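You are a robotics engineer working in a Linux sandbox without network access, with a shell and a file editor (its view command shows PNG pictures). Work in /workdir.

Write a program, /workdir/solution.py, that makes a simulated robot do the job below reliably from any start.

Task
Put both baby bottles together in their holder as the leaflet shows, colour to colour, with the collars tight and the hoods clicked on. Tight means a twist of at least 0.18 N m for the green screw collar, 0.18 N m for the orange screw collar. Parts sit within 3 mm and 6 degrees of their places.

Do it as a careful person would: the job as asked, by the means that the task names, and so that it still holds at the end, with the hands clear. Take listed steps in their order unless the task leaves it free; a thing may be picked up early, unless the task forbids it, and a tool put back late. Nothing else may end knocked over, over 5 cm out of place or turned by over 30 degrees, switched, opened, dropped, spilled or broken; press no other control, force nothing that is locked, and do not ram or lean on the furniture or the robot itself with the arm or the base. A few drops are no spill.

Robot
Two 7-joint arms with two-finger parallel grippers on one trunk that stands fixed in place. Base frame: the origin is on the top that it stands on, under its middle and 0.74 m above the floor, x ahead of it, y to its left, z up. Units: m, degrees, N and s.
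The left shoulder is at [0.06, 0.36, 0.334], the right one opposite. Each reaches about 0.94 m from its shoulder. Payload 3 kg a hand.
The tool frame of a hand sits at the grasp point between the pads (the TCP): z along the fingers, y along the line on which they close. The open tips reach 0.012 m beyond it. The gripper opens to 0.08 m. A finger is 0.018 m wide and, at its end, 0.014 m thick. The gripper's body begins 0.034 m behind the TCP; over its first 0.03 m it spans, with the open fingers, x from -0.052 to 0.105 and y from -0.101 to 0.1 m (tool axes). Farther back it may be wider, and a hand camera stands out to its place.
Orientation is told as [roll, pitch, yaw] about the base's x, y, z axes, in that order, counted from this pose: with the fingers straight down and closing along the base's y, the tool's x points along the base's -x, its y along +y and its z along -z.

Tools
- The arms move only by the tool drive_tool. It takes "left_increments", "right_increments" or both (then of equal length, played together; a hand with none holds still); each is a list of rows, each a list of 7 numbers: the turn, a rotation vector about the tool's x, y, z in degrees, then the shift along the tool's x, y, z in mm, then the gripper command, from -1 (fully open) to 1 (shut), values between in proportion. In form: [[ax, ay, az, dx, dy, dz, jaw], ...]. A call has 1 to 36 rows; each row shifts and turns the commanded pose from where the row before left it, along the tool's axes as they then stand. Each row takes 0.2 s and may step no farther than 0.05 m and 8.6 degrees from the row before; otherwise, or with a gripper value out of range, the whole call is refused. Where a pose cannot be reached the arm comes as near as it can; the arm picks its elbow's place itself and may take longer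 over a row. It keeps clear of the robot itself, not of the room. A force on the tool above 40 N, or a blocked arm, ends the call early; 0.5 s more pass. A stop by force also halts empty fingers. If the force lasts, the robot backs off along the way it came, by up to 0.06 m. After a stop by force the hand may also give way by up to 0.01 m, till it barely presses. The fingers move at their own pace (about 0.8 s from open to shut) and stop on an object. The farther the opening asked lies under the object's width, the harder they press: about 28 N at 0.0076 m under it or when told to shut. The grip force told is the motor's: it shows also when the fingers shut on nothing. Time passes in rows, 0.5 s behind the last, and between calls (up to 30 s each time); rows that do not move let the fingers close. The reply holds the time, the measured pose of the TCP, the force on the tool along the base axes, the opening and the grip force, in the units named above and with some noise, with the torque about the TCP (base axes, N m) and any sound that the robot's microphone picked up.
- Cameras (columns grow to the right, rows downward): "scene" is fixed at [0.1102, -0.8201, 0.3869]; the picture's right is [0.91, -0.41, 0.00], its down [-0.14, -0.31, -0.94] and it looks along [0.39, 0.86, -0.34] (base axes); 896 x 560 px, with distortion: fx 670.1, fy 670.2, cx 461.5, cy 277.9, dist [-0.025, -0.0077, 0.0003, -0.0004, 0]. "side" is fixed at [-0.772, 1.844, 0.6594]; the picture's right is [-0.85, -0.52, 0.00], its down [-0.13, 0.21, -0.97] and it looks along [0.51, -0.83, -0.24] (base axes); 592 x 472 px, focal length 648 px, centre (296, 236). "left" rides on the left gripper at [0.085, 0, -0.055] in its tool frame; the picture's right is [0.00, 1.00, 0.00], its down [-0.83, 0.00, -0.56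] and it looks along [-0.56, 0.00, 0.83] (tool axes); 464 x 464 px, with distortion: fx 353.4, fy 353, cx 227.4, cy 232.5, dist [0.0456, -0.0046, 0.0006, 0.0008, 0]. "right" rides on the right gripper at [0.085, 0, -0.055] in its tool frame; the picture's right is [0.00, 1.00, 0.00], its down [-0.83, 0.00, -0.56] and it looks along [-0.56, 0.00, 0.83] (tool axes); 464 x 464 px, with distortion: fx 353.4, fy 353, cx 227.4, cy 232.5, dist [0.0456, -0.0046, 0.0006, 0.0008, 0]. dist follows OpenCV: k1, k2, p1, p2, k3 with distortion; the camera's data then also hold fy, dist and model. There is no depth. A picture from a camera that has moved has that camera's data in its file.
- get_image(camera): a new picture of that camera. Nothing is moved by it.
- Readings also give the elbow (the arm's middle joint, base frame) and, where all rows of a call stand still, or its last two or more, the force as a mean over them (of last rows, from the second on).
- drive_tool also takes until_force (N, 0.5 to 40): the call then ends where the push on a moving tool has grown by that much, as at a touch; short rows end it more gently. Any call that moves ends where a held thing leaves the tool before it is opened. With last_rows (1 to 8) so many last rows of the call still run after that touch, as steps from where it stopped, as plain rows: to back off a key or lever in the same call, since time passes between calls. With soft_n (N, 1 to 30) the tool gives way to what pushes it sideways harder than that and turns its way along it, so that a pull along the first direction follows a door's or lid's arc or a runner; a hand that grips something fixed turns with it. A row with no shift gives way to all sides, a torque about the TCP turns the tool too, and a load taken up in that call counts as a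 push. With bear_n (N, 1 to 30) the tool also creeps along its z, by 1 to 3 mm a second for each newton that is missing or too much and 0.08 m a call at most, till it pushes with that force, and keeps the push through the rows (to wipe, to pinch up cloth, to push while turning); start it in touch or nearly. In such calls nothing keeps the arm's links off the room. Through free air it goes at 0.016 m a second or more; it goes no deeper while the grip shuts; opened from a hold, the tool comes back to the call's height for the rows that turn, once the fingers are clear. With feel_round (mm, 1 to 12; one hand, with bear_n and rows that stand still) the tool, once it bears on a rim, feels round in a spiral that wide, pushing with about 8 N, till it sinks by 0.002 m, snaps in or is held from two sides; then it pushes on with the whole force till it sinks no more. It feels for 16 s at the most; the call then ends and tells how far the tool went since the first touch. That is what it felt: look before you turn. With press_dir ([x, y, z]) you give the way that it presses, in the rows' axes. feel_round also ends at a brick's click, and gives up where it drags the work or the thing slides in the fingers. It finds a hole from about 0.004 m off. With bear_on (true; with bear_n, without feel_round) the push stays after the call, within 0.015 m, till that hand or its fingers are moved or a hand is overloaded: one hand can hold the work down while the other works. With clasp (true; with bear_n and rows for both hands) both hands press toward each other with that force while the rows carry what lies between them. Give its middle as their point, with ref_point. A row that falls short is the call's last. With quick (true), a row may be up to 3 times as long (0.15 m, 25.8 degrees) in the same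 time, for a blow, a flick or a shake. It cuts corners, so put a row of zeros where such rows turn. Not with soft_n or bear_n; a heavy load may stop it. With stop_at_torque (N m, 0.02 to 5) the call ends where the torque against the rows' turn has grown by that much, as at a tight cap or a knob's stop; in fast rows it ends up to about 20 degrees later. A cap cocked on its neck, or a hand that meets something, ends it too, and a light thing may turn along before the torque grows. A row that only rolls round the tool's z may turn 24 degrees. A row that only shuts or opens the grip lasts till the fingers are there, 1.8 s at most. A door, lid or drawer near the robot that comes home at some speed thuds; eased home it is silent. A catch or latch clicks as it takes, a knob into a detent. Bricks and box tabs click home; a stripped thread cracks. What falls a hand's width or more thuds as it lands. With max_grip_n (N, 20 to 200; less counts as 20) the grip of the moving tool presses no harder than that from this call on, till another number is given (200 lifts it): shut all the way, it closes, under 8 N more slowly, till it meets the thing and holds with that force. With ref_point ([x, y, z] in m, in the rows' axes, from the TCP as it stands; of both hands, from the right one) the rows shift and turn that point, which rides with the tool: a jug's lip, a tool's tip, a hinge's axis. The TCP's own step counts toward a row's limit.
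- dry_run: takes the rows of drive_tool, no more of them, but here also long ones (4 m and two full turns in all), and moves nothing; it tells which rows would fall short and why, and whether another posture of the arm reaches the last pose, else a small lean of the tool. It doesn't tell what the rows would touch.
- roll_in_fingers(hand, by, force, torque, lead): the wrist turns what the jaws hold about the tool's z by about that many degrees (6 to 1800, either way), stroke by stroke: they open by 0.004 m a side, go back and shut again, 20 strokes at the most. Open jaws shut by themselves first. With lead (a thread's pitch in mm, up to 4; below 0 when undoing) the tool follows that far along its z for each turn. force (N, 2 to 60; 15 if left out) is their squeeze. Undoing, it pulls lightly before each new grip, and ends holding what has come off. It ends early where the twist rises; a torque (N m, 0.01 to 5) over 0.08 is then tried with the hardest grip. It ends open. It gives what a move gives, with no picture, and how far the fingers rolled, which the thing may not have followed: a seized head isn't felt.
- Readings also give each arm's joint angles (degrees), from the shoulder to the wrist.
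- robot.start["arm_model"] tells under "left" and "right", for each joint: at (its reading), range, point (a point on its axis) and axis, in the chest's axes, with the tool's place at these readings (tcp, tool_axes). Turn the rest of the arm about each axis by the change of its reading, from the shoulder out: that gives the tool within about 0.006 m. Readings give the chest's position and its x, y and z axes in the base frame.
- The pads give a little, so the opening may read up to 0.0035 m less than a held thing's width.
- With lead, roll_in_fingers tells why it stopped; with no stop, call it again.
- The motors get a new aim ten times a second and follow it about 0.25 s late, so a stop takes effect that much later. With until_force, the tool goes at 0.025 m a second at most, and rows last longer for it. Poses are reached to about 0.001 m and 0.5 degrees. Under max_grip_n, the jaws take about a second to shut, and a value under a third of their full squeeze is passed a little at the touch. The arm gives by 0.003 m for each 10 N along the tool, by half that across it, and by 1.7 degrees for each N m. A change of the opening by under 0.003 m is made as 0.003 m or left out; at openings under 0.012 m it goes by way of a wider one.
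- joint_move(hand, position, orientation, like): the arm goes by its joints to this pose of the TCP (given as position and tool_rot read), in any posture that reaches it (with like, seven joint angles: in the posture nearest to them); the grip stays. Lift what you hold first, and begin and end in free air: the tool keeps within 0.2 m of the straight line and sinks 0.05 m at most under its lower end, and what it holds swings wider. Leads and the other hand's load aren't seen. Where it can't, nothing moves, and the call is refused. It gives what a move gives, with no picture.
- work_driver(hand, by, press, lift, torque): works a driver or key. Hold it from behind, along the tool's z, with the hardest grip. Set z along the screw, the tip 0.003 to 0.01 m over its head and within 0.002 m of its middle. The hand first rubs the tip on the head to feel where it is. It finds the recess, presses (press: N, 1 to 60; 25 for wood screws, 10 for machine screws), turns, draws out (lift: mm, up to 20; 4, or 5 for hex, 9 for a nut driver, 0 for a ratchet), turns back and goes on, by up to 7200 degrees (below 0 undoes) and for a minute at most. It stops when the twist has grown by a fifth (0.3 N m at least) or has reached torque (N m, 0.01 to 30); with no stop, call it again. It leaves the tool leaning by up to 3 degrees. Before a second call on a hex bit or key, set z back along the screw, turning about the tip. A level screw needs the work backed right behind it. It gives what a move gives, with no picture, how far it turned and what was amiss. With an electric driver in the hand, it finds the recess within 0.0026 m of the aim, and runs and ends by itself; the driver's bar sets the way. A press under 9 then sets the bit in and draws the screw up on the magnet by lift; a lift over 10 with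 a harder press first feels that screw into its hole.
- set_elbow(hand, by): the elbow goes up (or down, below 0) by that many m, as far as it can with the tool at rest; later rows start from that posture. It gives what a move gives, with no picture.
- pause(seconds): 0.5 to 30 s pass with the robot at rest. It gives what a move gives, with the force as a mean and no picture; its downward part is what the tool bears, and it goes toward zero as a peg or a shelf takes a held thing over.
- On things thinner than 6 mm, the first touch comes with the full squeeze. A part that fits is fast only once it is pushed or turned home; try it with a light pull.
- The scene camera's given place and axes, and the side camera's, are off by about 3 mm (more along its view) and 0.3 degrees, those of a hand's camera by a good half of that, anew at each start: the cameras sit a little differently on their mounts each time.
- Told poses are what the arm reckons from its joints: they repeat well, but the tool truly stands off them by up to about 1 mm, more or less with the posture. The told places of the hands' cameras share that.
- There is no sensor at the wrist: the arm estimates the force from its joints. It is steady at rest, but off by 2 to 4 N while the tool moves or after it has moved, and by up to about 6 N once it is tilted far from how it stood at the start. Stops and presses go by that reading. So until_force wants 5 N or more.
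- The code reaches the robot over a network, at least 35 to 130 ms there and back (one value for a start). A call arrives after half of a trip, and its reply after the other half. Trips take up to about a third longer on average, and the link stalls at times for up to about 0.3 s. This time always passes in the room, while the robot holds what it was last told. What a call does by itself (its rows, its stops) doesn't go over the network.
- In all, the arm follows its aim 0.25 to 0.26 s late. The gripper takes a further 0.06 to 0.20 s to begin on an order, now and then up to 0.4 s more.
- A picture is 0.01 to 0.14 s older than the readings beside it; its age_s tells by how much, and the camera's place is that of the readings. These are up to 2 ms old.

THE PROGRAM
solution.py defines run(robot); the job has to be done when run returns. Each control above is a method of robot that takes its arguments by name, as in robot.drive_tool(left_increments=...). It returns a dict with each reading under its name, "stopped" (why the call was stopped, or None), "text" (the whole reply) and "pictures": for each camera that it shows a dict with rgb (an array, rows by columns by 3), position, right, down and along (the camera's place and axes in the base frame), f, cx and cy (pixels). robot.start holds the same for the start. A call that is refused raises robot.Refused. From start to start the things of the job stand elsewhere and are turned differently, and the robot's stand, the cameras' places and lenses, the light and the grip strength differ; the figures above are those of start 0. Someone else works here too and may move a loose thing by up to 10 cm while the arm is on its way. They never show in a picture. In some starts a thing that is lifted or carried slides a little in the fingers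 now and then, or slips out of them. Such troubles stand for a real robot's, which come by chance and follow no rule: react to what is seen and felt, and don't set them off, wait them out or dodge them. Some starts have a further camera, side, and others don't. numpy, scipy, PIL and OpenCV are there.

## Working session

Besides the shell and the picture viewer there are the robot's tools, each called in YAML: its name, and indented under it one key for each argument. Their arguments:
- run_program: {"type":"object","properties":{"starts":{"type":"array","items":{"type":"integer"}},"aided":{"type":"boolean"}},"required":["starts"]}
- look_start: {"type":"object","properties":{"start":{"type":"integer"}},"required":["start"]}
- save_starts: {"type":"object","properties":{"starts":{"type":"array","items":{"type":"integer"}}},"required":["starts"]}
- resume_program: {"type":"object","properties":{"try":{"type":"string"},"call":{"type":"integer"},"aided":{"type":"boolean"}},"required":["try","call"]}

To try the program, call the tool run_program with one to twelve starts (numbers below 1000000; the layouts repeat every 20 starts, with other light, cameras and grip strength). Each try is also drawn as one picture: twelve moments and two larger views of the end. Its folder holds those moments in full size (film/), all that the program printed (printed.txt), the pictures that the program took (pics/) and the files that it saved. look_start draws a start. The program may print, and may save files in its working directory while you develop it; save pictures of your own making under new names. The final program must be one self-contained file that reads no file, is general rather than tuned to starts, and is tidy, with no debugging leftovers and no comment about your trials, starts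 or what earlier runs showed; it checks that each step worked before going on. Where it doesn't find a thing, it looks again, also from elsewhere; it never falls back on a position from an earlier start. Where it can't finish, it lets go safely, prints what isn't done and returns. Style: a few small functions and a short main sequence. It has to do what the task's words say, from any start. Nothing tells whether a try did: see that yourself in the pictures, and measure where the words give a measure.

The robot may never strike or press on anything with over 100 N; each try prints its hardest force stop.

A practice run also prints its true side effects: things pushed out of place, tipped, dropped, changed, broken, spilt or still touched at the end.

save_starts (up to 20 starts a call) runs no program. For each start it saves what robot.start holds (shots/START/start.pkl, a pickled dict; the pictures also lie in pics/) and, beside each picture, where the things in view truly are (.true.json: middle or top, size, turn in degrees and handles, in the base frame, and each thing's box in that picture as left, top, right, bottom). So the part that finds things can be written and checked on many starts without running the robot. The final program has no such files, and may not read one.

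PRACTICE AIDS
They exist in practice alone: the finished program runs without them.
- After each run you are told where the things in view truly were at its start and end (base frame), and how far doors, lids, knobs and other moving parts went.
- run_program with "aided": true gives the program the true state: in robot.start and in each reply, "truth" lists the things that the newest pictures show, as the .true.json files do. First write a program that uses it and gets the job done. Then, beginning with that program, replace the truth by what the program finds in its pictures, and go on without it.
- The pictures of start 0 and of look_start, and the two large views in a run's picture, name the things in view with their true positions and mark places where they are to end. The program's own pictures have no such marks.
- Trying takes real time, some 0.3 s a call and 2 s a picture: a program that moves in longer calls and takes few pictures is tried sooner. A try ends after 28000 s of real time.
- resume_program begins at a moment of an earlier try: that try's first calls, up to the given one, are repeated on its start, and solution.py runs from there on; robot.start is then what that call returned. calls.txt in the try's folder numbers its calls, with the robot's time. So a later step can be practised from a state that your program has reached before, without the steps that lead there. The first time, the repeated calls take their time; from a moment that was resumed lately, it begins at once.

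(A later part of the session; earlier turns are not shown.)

```bash
cd /workdir && wc -l src/*.py && cat src/b_sight.py
```

```text
  296 src/a_body.py
   47 src/aided0.py
  242 src/b_sight.py
  738 src/c_job.py
  226 src/c_job0.py
  257 src/spy.py
   22 src/t_hold.py
 1828 total


# ---------------------------------------------------------------- shapes in pictures

FAINT_EDGE = 0.012
SCATTER = np.vstack([np.zeros(5), np.random.default_rng(0).normal(size=(400, 5))])

# From and to which hue, and from and to which depth of colour.
TINTS = {'green': (70, 175, 0.12, 1), 'orange': (8, 65, 0.18, 1), 'blue': (185, 230, 0.28, 1),
         'white': (0, 360, 0, 0.25), 'amber': (25, 75, 0.12, 1)}

# Where a thing is seen, how well its edges match, the share of them that is in view, and the colours of its faces.
Sighting = namedtuple('Sighting', 'foot axis score shown colours', defaults=(UP, 0.0, 0.0, np.zeros((1, 3))))


class Solid:
    """Things turned about one axis; a profile is a closed run of radius and height. Only the last few may be shown."""

    def __init__(self, *profiles, shown=0):
        profiles = [np.array(profile, float) for profile in profiles]
        section = np.zeros((1200, 200), np.uint8)
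        for profile in profiles:
            cv2.fillPoly(section, [np.int32(profile * 4 + [0, 400])], 1)
        self.section = cv2.erode(section, np.ones((5, 5))).astype(bool)
        self.profiles = [profile / 1000 for profile in profiles[-shown:]]
        self.length = self.profiles[-1][:, 1].max()

    def rest(self, axis):
        """From the spot on the ground under its middle to its foot, when it rests with that axis."""
        radii, heights = self.profiles[-1].T
        return at(-axis * self.length / 2, max(0, (radii * np.hypot(*axis[:2]) - heights * axis[2]).max()))

    def hidden(self, points, eye):
        rays = eye - points
        rays /= np.linalg.norm(rays, axis=1, keepdims=True)
        along = points[:, None] + rays[:, None] * np.geomspace(0.001, 0.14, 90)[:, None]
        across = np.minimum(np.hypot(along[..., 0], along[..., 1]) * 4000, 199).astype(int)
        return self.section[np.clip(along[..., 2] * 4000 + 400, 0, 1199).astype(int), across].any(axis=1)

    def features(self, eye):
        """What shows from the eye: points on edges, the edges' directions there, and points on faces."""
        features = (feature for profile in self.profiles for feature in features_of(profile, eye))
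        points, directions, faces = map(np.vstack, zip(*features))
        shown = ~self.hidden(points, eye)
        return points[shown], directions[shown], faces[~self.hidden(faces, eye)]


def features_of(profile, eye):
    """For each stretch of the profile, its rim and then its sides: edge points, their directions, and face points."""
    towards, away, none = np.arctan2(eye[1], eye[0]), np.hypot(eye[0], eye[1]), np.zeros((0, 3))
    runs = np.roll(profile, -1, 0) - profile
    lengths = np.hypot(*runs.T)
    runs /= lengths[:, None]

    def facing(k, turns):
        return runs[k, 1] * (away * np.cos(turns) - profile[k, 0]) > runs[k, 0] * (eye[2] - profile[k, 1])

    for k, (radius, height) in enumerate(profile):
        turns = np.linspace(-np.pi, np.pi, int(radius * 2500), endpoint=False)
        before, after, sharp = facing(k - 1, turns), facing(k, turns), runs[k - 1] @ runs[k] < 0.8
        rim = towards + turns[before | after if sharp else before != after]
        radii, heights = (profile[k] + runs[k] * np.arange(0.0012, lengths[k], 0.0025)[:, None]).T
        turns = np.linspace(-np.pi, np.pi, 12, endpoint=False)
        face = around(radii[::2, None], towards + turns[facing(k, turns)], heights[::2, None])
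        yield around(radius, rim, height), around(1, rim + np.pi / 2, 0), face.reshape(-1, 3)
        graze = (radius + runs[k, 0] * (eye[2] - height) / runs[k, 1]) / away if radius and runs[k, 1] > 0 else 1
        if abs(graze) < 1:
            for turn in (towards + np.arccos(graze), towards - np.arccos(graze)):
                yield around(radii, turn, heights), around(runs[k, 0], np.full_like(radii, turn), runs[k, 1]), none


def frame_of(axis):
    """The least turn that takes the vertical to this axis."""
    return Rotation.align_vectors([axis], [UP])[0].as_matrix()


def sample(image, pixels):
    return cv2.remap(image, np.atleast_3d(pixels).astype(np.float32), None, cv2.INTER_LINEAR)


def hue_and_depth(colours):
    return cv2.cvtColor(np.float32(colours).reshape(-1, 1, 3), cv2.COLOR_RGB2HSV)[:, 0, :2].T


def has_tint(colours, tint):
    (hue, depth), (low, high, least, most) = hue_and_depth(colours), TINTS[tint]
    return (low <= hue) & (hue <= high) & (least <= depth) & (depth <= most) & colours.reshape(-1, 3).any(axis=1)


def tinted(seen, tint):
    """The share of what was seen that has this tint."""
    return has_tint(seen.colours, tint).mean()


def edges_in(rgb):
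    """For each pixel a vector at twice its edge's angle, up to 1 long however bright or dim the picture is."""
    tones = rgb @ np.float32([[0.5, 0.5, 0.5], [1.2, -1.2, 0], [0.6, 0.6, -1.2]]).T
    slopes = cv2.Scharr(tones, -1, 1, 0) / 32 + 1j * cv2.Scharr(tones, -1, 0, 1) / 32
    strength = cv2.dilate((np.abs(slopes) ** 2).sum(axis=2), np.ones((5, 5)))
    faint = np.maximum(2 * np.median(strength), (FAINT_EDGE * (rgb.mean(axis=2) + 30)) ** 2)
    edges = (slopes ** 2).sum(axis=2) / (strength + faint)
    return np.dstack([edges.real, edges.imag]).astype(np.float32)


def evenly(pixels, cell):
    """Weights under which crowded points, as on a rim seen edge on, count for no more than a single line."""
    _, cells, crowds = np.unique(np.round(pixels / cell), return_inverse=True, return_counts=True)
    return len(pixels) / len(crowds) / crowds[cells]


class Picture:
    """A camera's picture without distortion or colour cast, with its edges."""

    def __init__(self, shot, mount, white):
        self.lens = np.array([[shot['f'], 0, shot['cx']], [0, shot.get('fy', shot['f']), shot['cy']], [0, 0, 1]])
        self.told_place = np.array(shot['position'])
        self.told_axes = np.array([shot['right'], shot['down'], shot['along']])
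        self.correct(mount)
        size, distortion = shot['rgb'].shape[1::-1], np.array(shot.get('dist', np.zeros(5)))
        maps = cv2.initUndistortRectifyMap(self.lens, distortion, None, self.lens, size, cv2.CV_32FC1)
        rgb = cv2.remap(shot['rgb'], *maps, cv2.INTER_CUBIC, borderMode=cv2.BORDER_REPLICATE).astype(np.float32)
        self.rgb = cv2.GaussianBlur(rgb, (0, 0), 1.0) / np.float32(white)
        self.free = np.ones(size[::-1], np.float32)
        self.edges = edges_in(self.rgb)
        self.soft_edges = cv2.GaussianBlur(self.edges, (0, 0), 1.5)

    def correct(self, mount):
        """Shifts and turns the camera from where it is told to be, in its own axes."""
        self.place = self.told_place + mount[:3] @ self.told_axes
        self.matrix = self.lens @ Rotation.from_rotvec(mount[3:]).as_matrix() @ self.told_axes

    def pixels(self, points):
        seen = (points - self.place) @ self.matrix.T
        return seen[..., :2] / np.maximum(seen[..., 2:], 0.01)

    def colours(self, points):
        return sample(self.rgb, self.pixels(points)[None])[0]

    def cover(self, points):
        """Takes no account of what lies behind these points."""
        cv2.fillConvexPoly(self.free, cv2.convexHull(np.int32(self.pixels(points))), 0)

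    def erase(self, points):
        """Wipes out the colours and edges among these points."""
        for layer in (self.rgb, self.edges, self.soft_edges):
            cv2.fillConvexPoly(layer, cv2.convexHull(np.int32(self.pixels(points))), (0, 0, 0))

    def tint_near(self, points, tint):
        mask = np.float32(has_tint(self.rgb, tint)).reshape(self.free.shape)
        size = int(20 / np.linalg.norm(points.mean(axis=0) - self.place))
        return sample(cv2.blur(mask, (size, size)), self.pixels(points)[None])[0] > 0.03

    def shows(self, points):
        return sample(self.free, self.pixels(points)[None])[0] > 0.99 if len(points) else np.zeros(0, bool)

    def outline(self, solid, foot, axis):
        """The solid's edge points in view, about its foot; their slants; its face points; the share of edge in view."""
        frame = frame_of(axis)
        points, directions, faces = (part @ frame.T for part in solid.features((self.place - foot) @ frame))
        free = self.shows(foot + points)
        points, directions = points[free], directions[free]
        pixels = self.pixels(foot + points) @ [1, 1j]
        run = self.pixels(foot + points + directions * 1e-4) @ [1, 1j] - pixels
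        slant, share = -(run / np.abs(run)) ** 2, free.sum() / max(len(free), 1)
        if angle(axis, UP) > 45 and share:
            slant *= evenly(pixels, 0.005 * self.lens[0, 0] / np.linalg.norm(self.place - foot))
        return points, np.stack([slant.real, slant.imag], -1), faces[self.shows(foot + faces)], share

    def match(self, points, slants, soft=False):
        """How well each set of points lies on edges of those slants, up to 1."""
        edges = sample(self.soft_edges if soft else self.edges, self.pixels(points))
        return np.einsum('ijk,jk->i', edges, slants) / len(slants)


def fit(picture, solid, foot, spread, tilt=0.0, axis=UP, pull=0.0):
    """The pose near the given one in which the solid's edges lie best on the picture's; pull holds it nearer."""
    spread, half = np.array([*spread, *np.radians([tilt, tilt])]), solid.length / 2
    middle, tips, best = foot + axis * half, frame_of(axis)[:, :2].T, np.zeros(5)
    seen = Sighting(foot, axis)
    for stage, scales in enumerate(([1, 1, 0.5], [0.4, 0.25, 0.15], [0.1, 0.05])):
        points, slants, faces, share = picture.outline(solid, seen.foot, seen.axis)
        if share < 0.3:
            return Sighting(foot, axis)
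        start = best
        for scale in scales:
            tries = best + SCATTER * spread * scale
            moved = seen.foot + (tries - start)[:, None, :3] + points
            if tilt:
                moved = moved + np.cross(((tries - start)[:, 3:] @ tips)[:, None], points - seen.axis * half)
            scores = picture.match(moved, slants, soft=stage == 0)
            k = np.argmax(scores - pull * ((tries / (spread + 1e-9)) ** 2).sum(axis=1))
            best = tries[k]
        turned = Rotation.from_rotvec(best[3:] @ tips).apply(axis)
        seen = Sighting(middle + best[:3] - turned * half, turned, float(scores[k]), share)
    return seen._replace(colours=picture.colours(seen.foot + faces)) if len(faces) else seen


def search(picture, solid, middle, reach, axes=(UP,), tint=None):
    """The likeliest poses of the solid resting on the level of that point and within reach of it, best first."""
    found, tiles = [], middle + square(reach + 0.02, 0.04)
    if reach:
        tiles = tiles[picture.shows(tiles + UP * solid.length / 2)]
    if reach and tint and len(tiles):
        tiles = tiles[picture.tint_near(tiles + UP * 0.015, tint)]
    for tile in tiles:
        step, finds = np.linalg.norm(tile + UP * solid.length - picture.place) / 140, []
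        for axis in axes:
            points, slants, _, share = picture.outline(solid, tile + solid.rest(axis), axis)
            if share > 0.5:
                tries = tile + solid.rest(axis) + square(0.02 + step / 2, step)
                scores = picture.match(tries[:, None] + points[::2], slants[::2], soft=True)
                finds.append((scores.max(), tries[scores.argmax()], axis, step))
        found += sorted(finds, key=lambda find: -find[0])[:3]
    fits = [fit(picture, solid, foot, (step, step, 0), axis=axis)
            for _, foot, axis, step in sorted(found, key=lambda find: -find[0])[:8]]
    return sorted(fits, key=lambda seen: -seen.score)


def calibrate(pictures, solid, feet):
    """The camera's shift and turn on its mount that make its views of standing things agree.

    Also gives the feet of these things, and the number of views that do agree.
    """
    mount, top = np.zeros(6), UP * solid.length

    def view(picture, foot):
        return np.append(picture.pixels(foot + top) / 0.6, np.linalg.norm(foot + top - picture.place) / 0.001)

    def misfit(guess):
        for picture in pictures:
            picture.correct(guess[:6])
        errors = [view(picture, at(guess[6 + 2 * k:], 0)) - seen for picture, k, seen in views]
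        return np.concatenate(errors + [guess[:6] / [0.0015, 0.0015, 0.003, 0.0025, 0.0025, 0.0025]])

    for spread in (0.004, 0.001):
        fits = [(picture, k, fit(picture, solid, foot, [spread] * 3))
                for picture in pictures for k, foot in enumerate(feet)]
        views = [(picture, k, view(picture, seen.foot)) for picture, k, seen in fits if seen.score > 0.4]
        guess = np.concatenate([mount] + [foot[:2] for foot in feet])
        best = least_squares(misfit, guess, x_scale=0.001, loss='soft_l1').x
        mount, feet = best[:6], [at(xy, 0) for xy in best[6:].reshape(-1, 2)]
    return mount, feet, np.sum(np.abs(misfit(best)[:-6]).reshape(-1, 3).max(axis=1) < 3)
```

```bash
cd /workdir && cat src/a_body.py
```

```text
"""Puts two vented baby bottles together in their holder, in the leaflet's order.

The hands' cameras find each part by matching its shape to the edges in their pictures. Every step is checked by
sight, feel or sound, and is tried again if it went wrong. Lengths are in m, profiles in mm, angles in degrees.
"""
from collections import namedtuple
from contextlib import suppress
from itertools import product

import cv2
import numpy as np
from scipy.optimize import least_squares
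from scipy.spatial.transform import Rotation

UP = np.array([0.0, 0.0, 1.0])
ALL_ROUND = np.arange(24) * np.pi / 12

# The gripper, in the tool's axes.
CAMERA_AT = np.array([0.085, 0.0, -0.055])
CAMERA_ALONG = np.array([-0.56, 0.0, 0.83])
FULL_OPENING, FINGERTIP, PALM = 0.08, 0.012, 0.0325
SOFT_GRIP, TURNING_GRIP, FULL_GRIP = 20, 28, 200
STILL = [0, 0, 0, 0, 0, 0]

# A pose of the tool: its place, its turn about the vertical, and how far its back leans ahead.
Pose = namedtuple('Pose', 'place yaw lean')


class Trouble(Exception):
    """A step that could not be done."""


class Setback(Trouble):
    """A step that went wrong and may be tried again."""


# ---------------------------------------------------------------- geometry

def axes_of(yaw, lean):
    return Rotation.from_euler('yz', [lean, yaw], degrees=True).as_matrix() @ np.diag([-1.0, 1.0, -1.0])


def at(xy, z):
    return np.array([xy[0], xy[1], z])


def shifted(pose, by):
    return pose._replace(place=pose.place + by)


def raised(pose, z):
    return pose._replace(place=at(pose.place, z))


def between(first, second, share):
    return Pose(*(a + share * (b - a) for a, b in zip(first, second)))


def heading(degrees):
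    return np.array([np.cos(np.radians(degrees)), np.sin(np.radians(degrees)), 0.0])


def tilted(degrees, towards):
    return heading(towards) * np.sin(np.radians(degrees)) + UP * np.cos(np.radians(degrees))


def unit(vector):
    return vector / np.linalg.norm(vector)


def angle(a, b):
    return float(np.degrees(np.arccos(np.clip(a @ b, -1, 1))))


def bearing(vector):
    return float(np.degrees(np.arctan2(vector[1], vector[0])))


def wrapped(degrees):
    return (degrees + 180) % 360 - 180


def apart(a, b):
    """The level distance between two points."""
    return float(np.hypot(a[0] - b[0], a[1] - b[1]))


def around(radius, radians, height):
    return np.stack(np.broadcast_arrays(radius * np.cos(radians), radius * np.sin(radians), height), -1)


def square(reach, step):
    """A level grid of points about the origin."""
    ticks = np.arange(-int(reach / step), int(reach / step) + 1) * step
    return np.stack(np.meshgrid(ticks, ticks, [0.0]), -1).reshape(-1, 3)


def block(xs, ys, backs, spacing=0.012):
    """Points in a box in the tool's axes; backs are distances behind the grasp point."""
    grid = [np.linspace(a, b, int(abs(b - a) / spacing) + 2) for a, b in (xs, ys, backs)]
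    return np.stack(np.meshgrid(*grid), -1).reshape(-1, 3) * [1, 1, -1]


def drum(radius, backs):
    """Points on a cylinder round the tool's z."""
    return np.vstack([around(radius, ALL_ROUND, -back) for back in np.arange(*backs, 0.02)])


# ---------------------------------------------------------------- the arms

class Arm:
    """One arm with its gripper and camera."""

    def __init__(self, robot, name):
        self.robot, self.name, self.reply = robot, name, robot.start
        self.side = 1 if name == 'left' else -1
        self.shoulder = np.array(robot.start['chest position']) + robot.start['arm_model'][name]['point'][0]
        self.yaw, self.jaw, self.heard, self.parked_joints = 0.0, -1.0, '', None
        self.load, self.last_held_at = None, None
        self.mount, self.white = np.zeros(6), np.ones(3)
        shot = robot.start['pictures'][name]
        self.from_camera = np.array([shot['right'], shot['down'], shot['along']]) @ (self.place - shot['position'])

    def read(self, what):
        return np.array(self.reply[f'{self.name}_{what}'])

    @property
    def place(self):
        return self.read('position')

    @property
    def axes(self):
        return Rotation.from_euler('xyz', self.read('tool_rot'), degrees=True).as_matrix() @ axes_of(0, 0)

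    @property
    def pose(self):
        _, across, along = self.axes.T
        yaw = self.yaw + wrapped(bearing(across) - 90 - self.yaw)
        return Pose(self.place, yaw, bearing([-along[2], -along @ heading(yaw)]))

    def holds(self):
        return self.read('grip_force') > 3 and self.read('width') > 0.004

    def natural_yaw(self, xy):
        return bearing(at(xy, 0) - self.shoulder)

    def yaws(self, xy):
        """The yaws that the wrist may take over that spot."""
        return self.natural_yaw(xy) + np.arange(-140, 141, 10)

    def rows(self, way, step, turn):
        """The way through these poses as rows that shift and turn by no more than that."""
        rows, last, place, axes = [], self.pose, self.place, self.axes
        for goal in way:
            swing = np.hypot(goal.yaw - last.yaw, goal.lean - last.lean)
            count = int(max(np.linalg.norm(goal.place - last.place) / step, swing / turn)) + 1
            for share in np.arange(1, count + 1) / count:
                there = between(last, goal, share)
                turned = axes_of(there.yaw, there.lean)
                spin = Rotation.from_matrix(axes.T @ turned).as_rotvec(degrees=True)
                rows.append([*map(float, spin), *map(float, axes.T @ (there.place - place) * 1000), self.jaw])
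                place, axes = there.place, turned
            last = goal
        return rows

    def drive(self, rows, **options):
        """Plays the rows; false if they ended at a touch that was asked for."""
        for first in range(0, len(rows), 20):
            self.reply = self.robot.drive_tool(**{f'{self.name}_increments': rows[first:first + 20]}, **options)
            self.yaw, self.heard = self.pose.yaw, self.heard + str(self.reply.get('heard') or '')
            stop = self.reply['stopped']
            if self.load:
                self.last_held_at = self.place
                if not self.holds() or 'left the tool' in str(stop):
                    self.load = None
                    raise Setback('the part slipped out')
            if stop and 'until_force' not in options:
                raise Setback(stop)
            if stop:
                return False
        return True

    def move(self, *way, step=0.048, **options):
        rest = [] if options else [STILL + [self.jaw]]
        return self.drive(self.rows(way, step, 8.2) + rest, **options)

    def settle(self, pose):
        """Goes to the pose as exactly as the arm can."""
        for _ in range(3):
            self.move(pose, step=0.015)
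            if np.linalg.norm(self.place - pose.place) < 0.0005:
                break
        if np.linalg.norm(self.place - pose.place) > 0.002:
            raise Setback('the arm fell short')

    def reaches(self, *way):
        for step, turn in ((0.05, 10), (0.1, 20), (0.2, 45)):
            rows = self.rows(way, step, turn)
            if len(rows) <= 36:
                break
        return 'every row is in reach' in self.robot.dry_run(**{f'{self.name}_increments': rows})['text']

    def set_jaws(self, width):
        """The opening that the jaws take up during the next move."""
        self.jaw = float(np.clip(1 - 2 * width / FULL_OPENING, -1, 1))

    def grip(self, width, **options):
        """Drives the jaws towards that opening and gives the one that they came to."""
        self.set_jaws(width)
        self.drive([STILL + [self.jaw]], **options)
        return float(self.read('width'))

    def look(self):
        """A picture of the hand's camera with the fingers masked, and the tool's place as it was taken."""
        picture = Picture(self.robot.get_image(camera=self.name)['pictures'][self.name], self.mount, self.white)
        picture.tool = picture.told_place + self.from_camera @ picture.told_axes
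        half = self.read('width') / 2
        finger = np.vstack([block((-0.01, 0.01), (half - 0.001, half + 0.016), (-0.013, 0), 1),
                            block((-0.012, 0.012), (half - 0.001, half + 0.03), (0.01, 0.034), 1)])
        for side in (1, -1):
            picture.cover(picture.tool + finger * [1, side, 1] @ self.axes.T)
        return picture

    def park(self):
        """Up and out to the arm's own side, always in much the same posture."""
        goal, first = Pose(np.array([0.36, self.side * 0.48, 0.3]), 0.0, 20.0), self.parked_joints is None
        if np.linalg.norm(self.place - goal.place) > 0.02:
            self.move(raised(self.pose, max(self.place[2], 0.31 if first else 0.23)), goal)
        if first:
            self.parked_joints = self.read('joint angles')
        if np.abs(self.read('joint angles') - self.parked_joints).max() > 35:
            with suppress(self.robot.Refused):
                self.reply = self.robot.joint_move(hand=self.name, position=goal.place.tolist(),
                                                   orientation=[0, goal.lean, 0], like=self.parked_joints.tolist())


# ---------------------------------------------------------------- keeping the hand clear
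# Obstacles are upright posts, each given as x, y, radius and top.

HAND_BODY = [
    block((-0.021, 0.021), (-0.102, 0.102), (0.034, 0.1)),
    block((-0.052, -0.03), (-0.03, 0.03), (0.046, 0.08)),
    block((0.078, 0.11), (-0.014, 0.014), (0.052, 0.082)),
    block((0.03, 0.08), (-0.008, 0.008), (0.07, 0.095)),
    drum(0.05, (0.1, 0.125)),
    drum(0.09, (0.125, 0.29))]


def finger_reach(degrees):
    """How far the fingertips reach beyond the grasp point in a direction at that angle to the fingers."""
    return FINGERTIP * abs(np.cos(np.radians(degrees))) + 0.009 * abs(np.sin(np.radians(degrees)))


def body_height(lean):
    """The height of the lowest point of the hand, without its fingers, over the grasp point."""
    return float((np.vstack(HAND_BODY) @ axes_of(0, lean)[2]).min())


def posts_of(profile, foot, axis=UP):
    """Posts that together hold a part with that profile."""
    outline = np.vstack([np.linspace(a, b, int(abs(b[1] - a[1]) / 20) + 1, endpoint=False)
                         for a, b in zip(profile, np.roll(profile, -1, 0))]) / 1000
    return [(*(foot + axis * height)[:2], radius, foot[2] + axis[2] * height + np.hypot(*axis[:2]) * radius)
            for radius, height in outline if radius]


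def gap_between(points, posts, limit=0.15):
    """The least gap between points and posts, if it is under the limit."""
    low, high = points.min(axis=0), points.max(axis=0)
    outside = np.maximum(low[:2] - posts[:, :2], posts[:, :2] - high[:2]).max(axis=1) - posts[:, 2]
    posts = posts[np.maximum(outside, low[2] - posts[:, 3]) < limit]
    beside = np.hypot(points[:, :1] - posts[:, 0], points[:, 1:2] - posts[:, 1]) - posts[:, 2]
    return float(np.maximum(beside, points[:, 2:] - posts[:, 3]).min(initial=limit))


def room_at(spot, posts):
    return gap_between(at(spot, -1)[None], posts)


def clearance(pose, jaws, posts):
    """The least gap between posts and the hand, with its jaws anywhere between these widths."""
    inner, outer = min(jaws) / 2, max(jaws) / 2
    finger = np.vstack([block((-0.009, 0.009), (inner, outer + 0.015), (-0.012, 0.004), 0.005),
                        block((-0.011, 0.011), (inner, outer + 0.021), (0.004, 0.018), 0.007),
                        block((-0.011, 0.011), (inner, outer + 0.028), (0.018, 0.034), 0.008)])
    hand, axes = [finger, finger * [1, -1, 1], *HAND_BODY], axes_of(pose.yaw, pose.lean)
    return min(gap_between(pose.place + points @ axes.T, posts, 0.02) for points in hand)


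def wrist_clearance(pose, shoulder, posts):
    """The least gap of wrist and forearm to posts and to low clutter, with more margin the more the hand leans."""
    back, elbow = tilted(pose.lean, pose.yaw), shoulder + UP * 0.25
    wrist = pose.place + back * 0.207
    wrist += unit(np.cross(back, np.cross(elbow - wrist, back))) * 0.088
    points = wrist + np.outer([0, 0.06, 0.12], unit(elbow - wrist))
    return min(gap_between(points, posts), wrist[2] - 0.04) - 0.06 - 0.0005 * abs(pose.lean)
```

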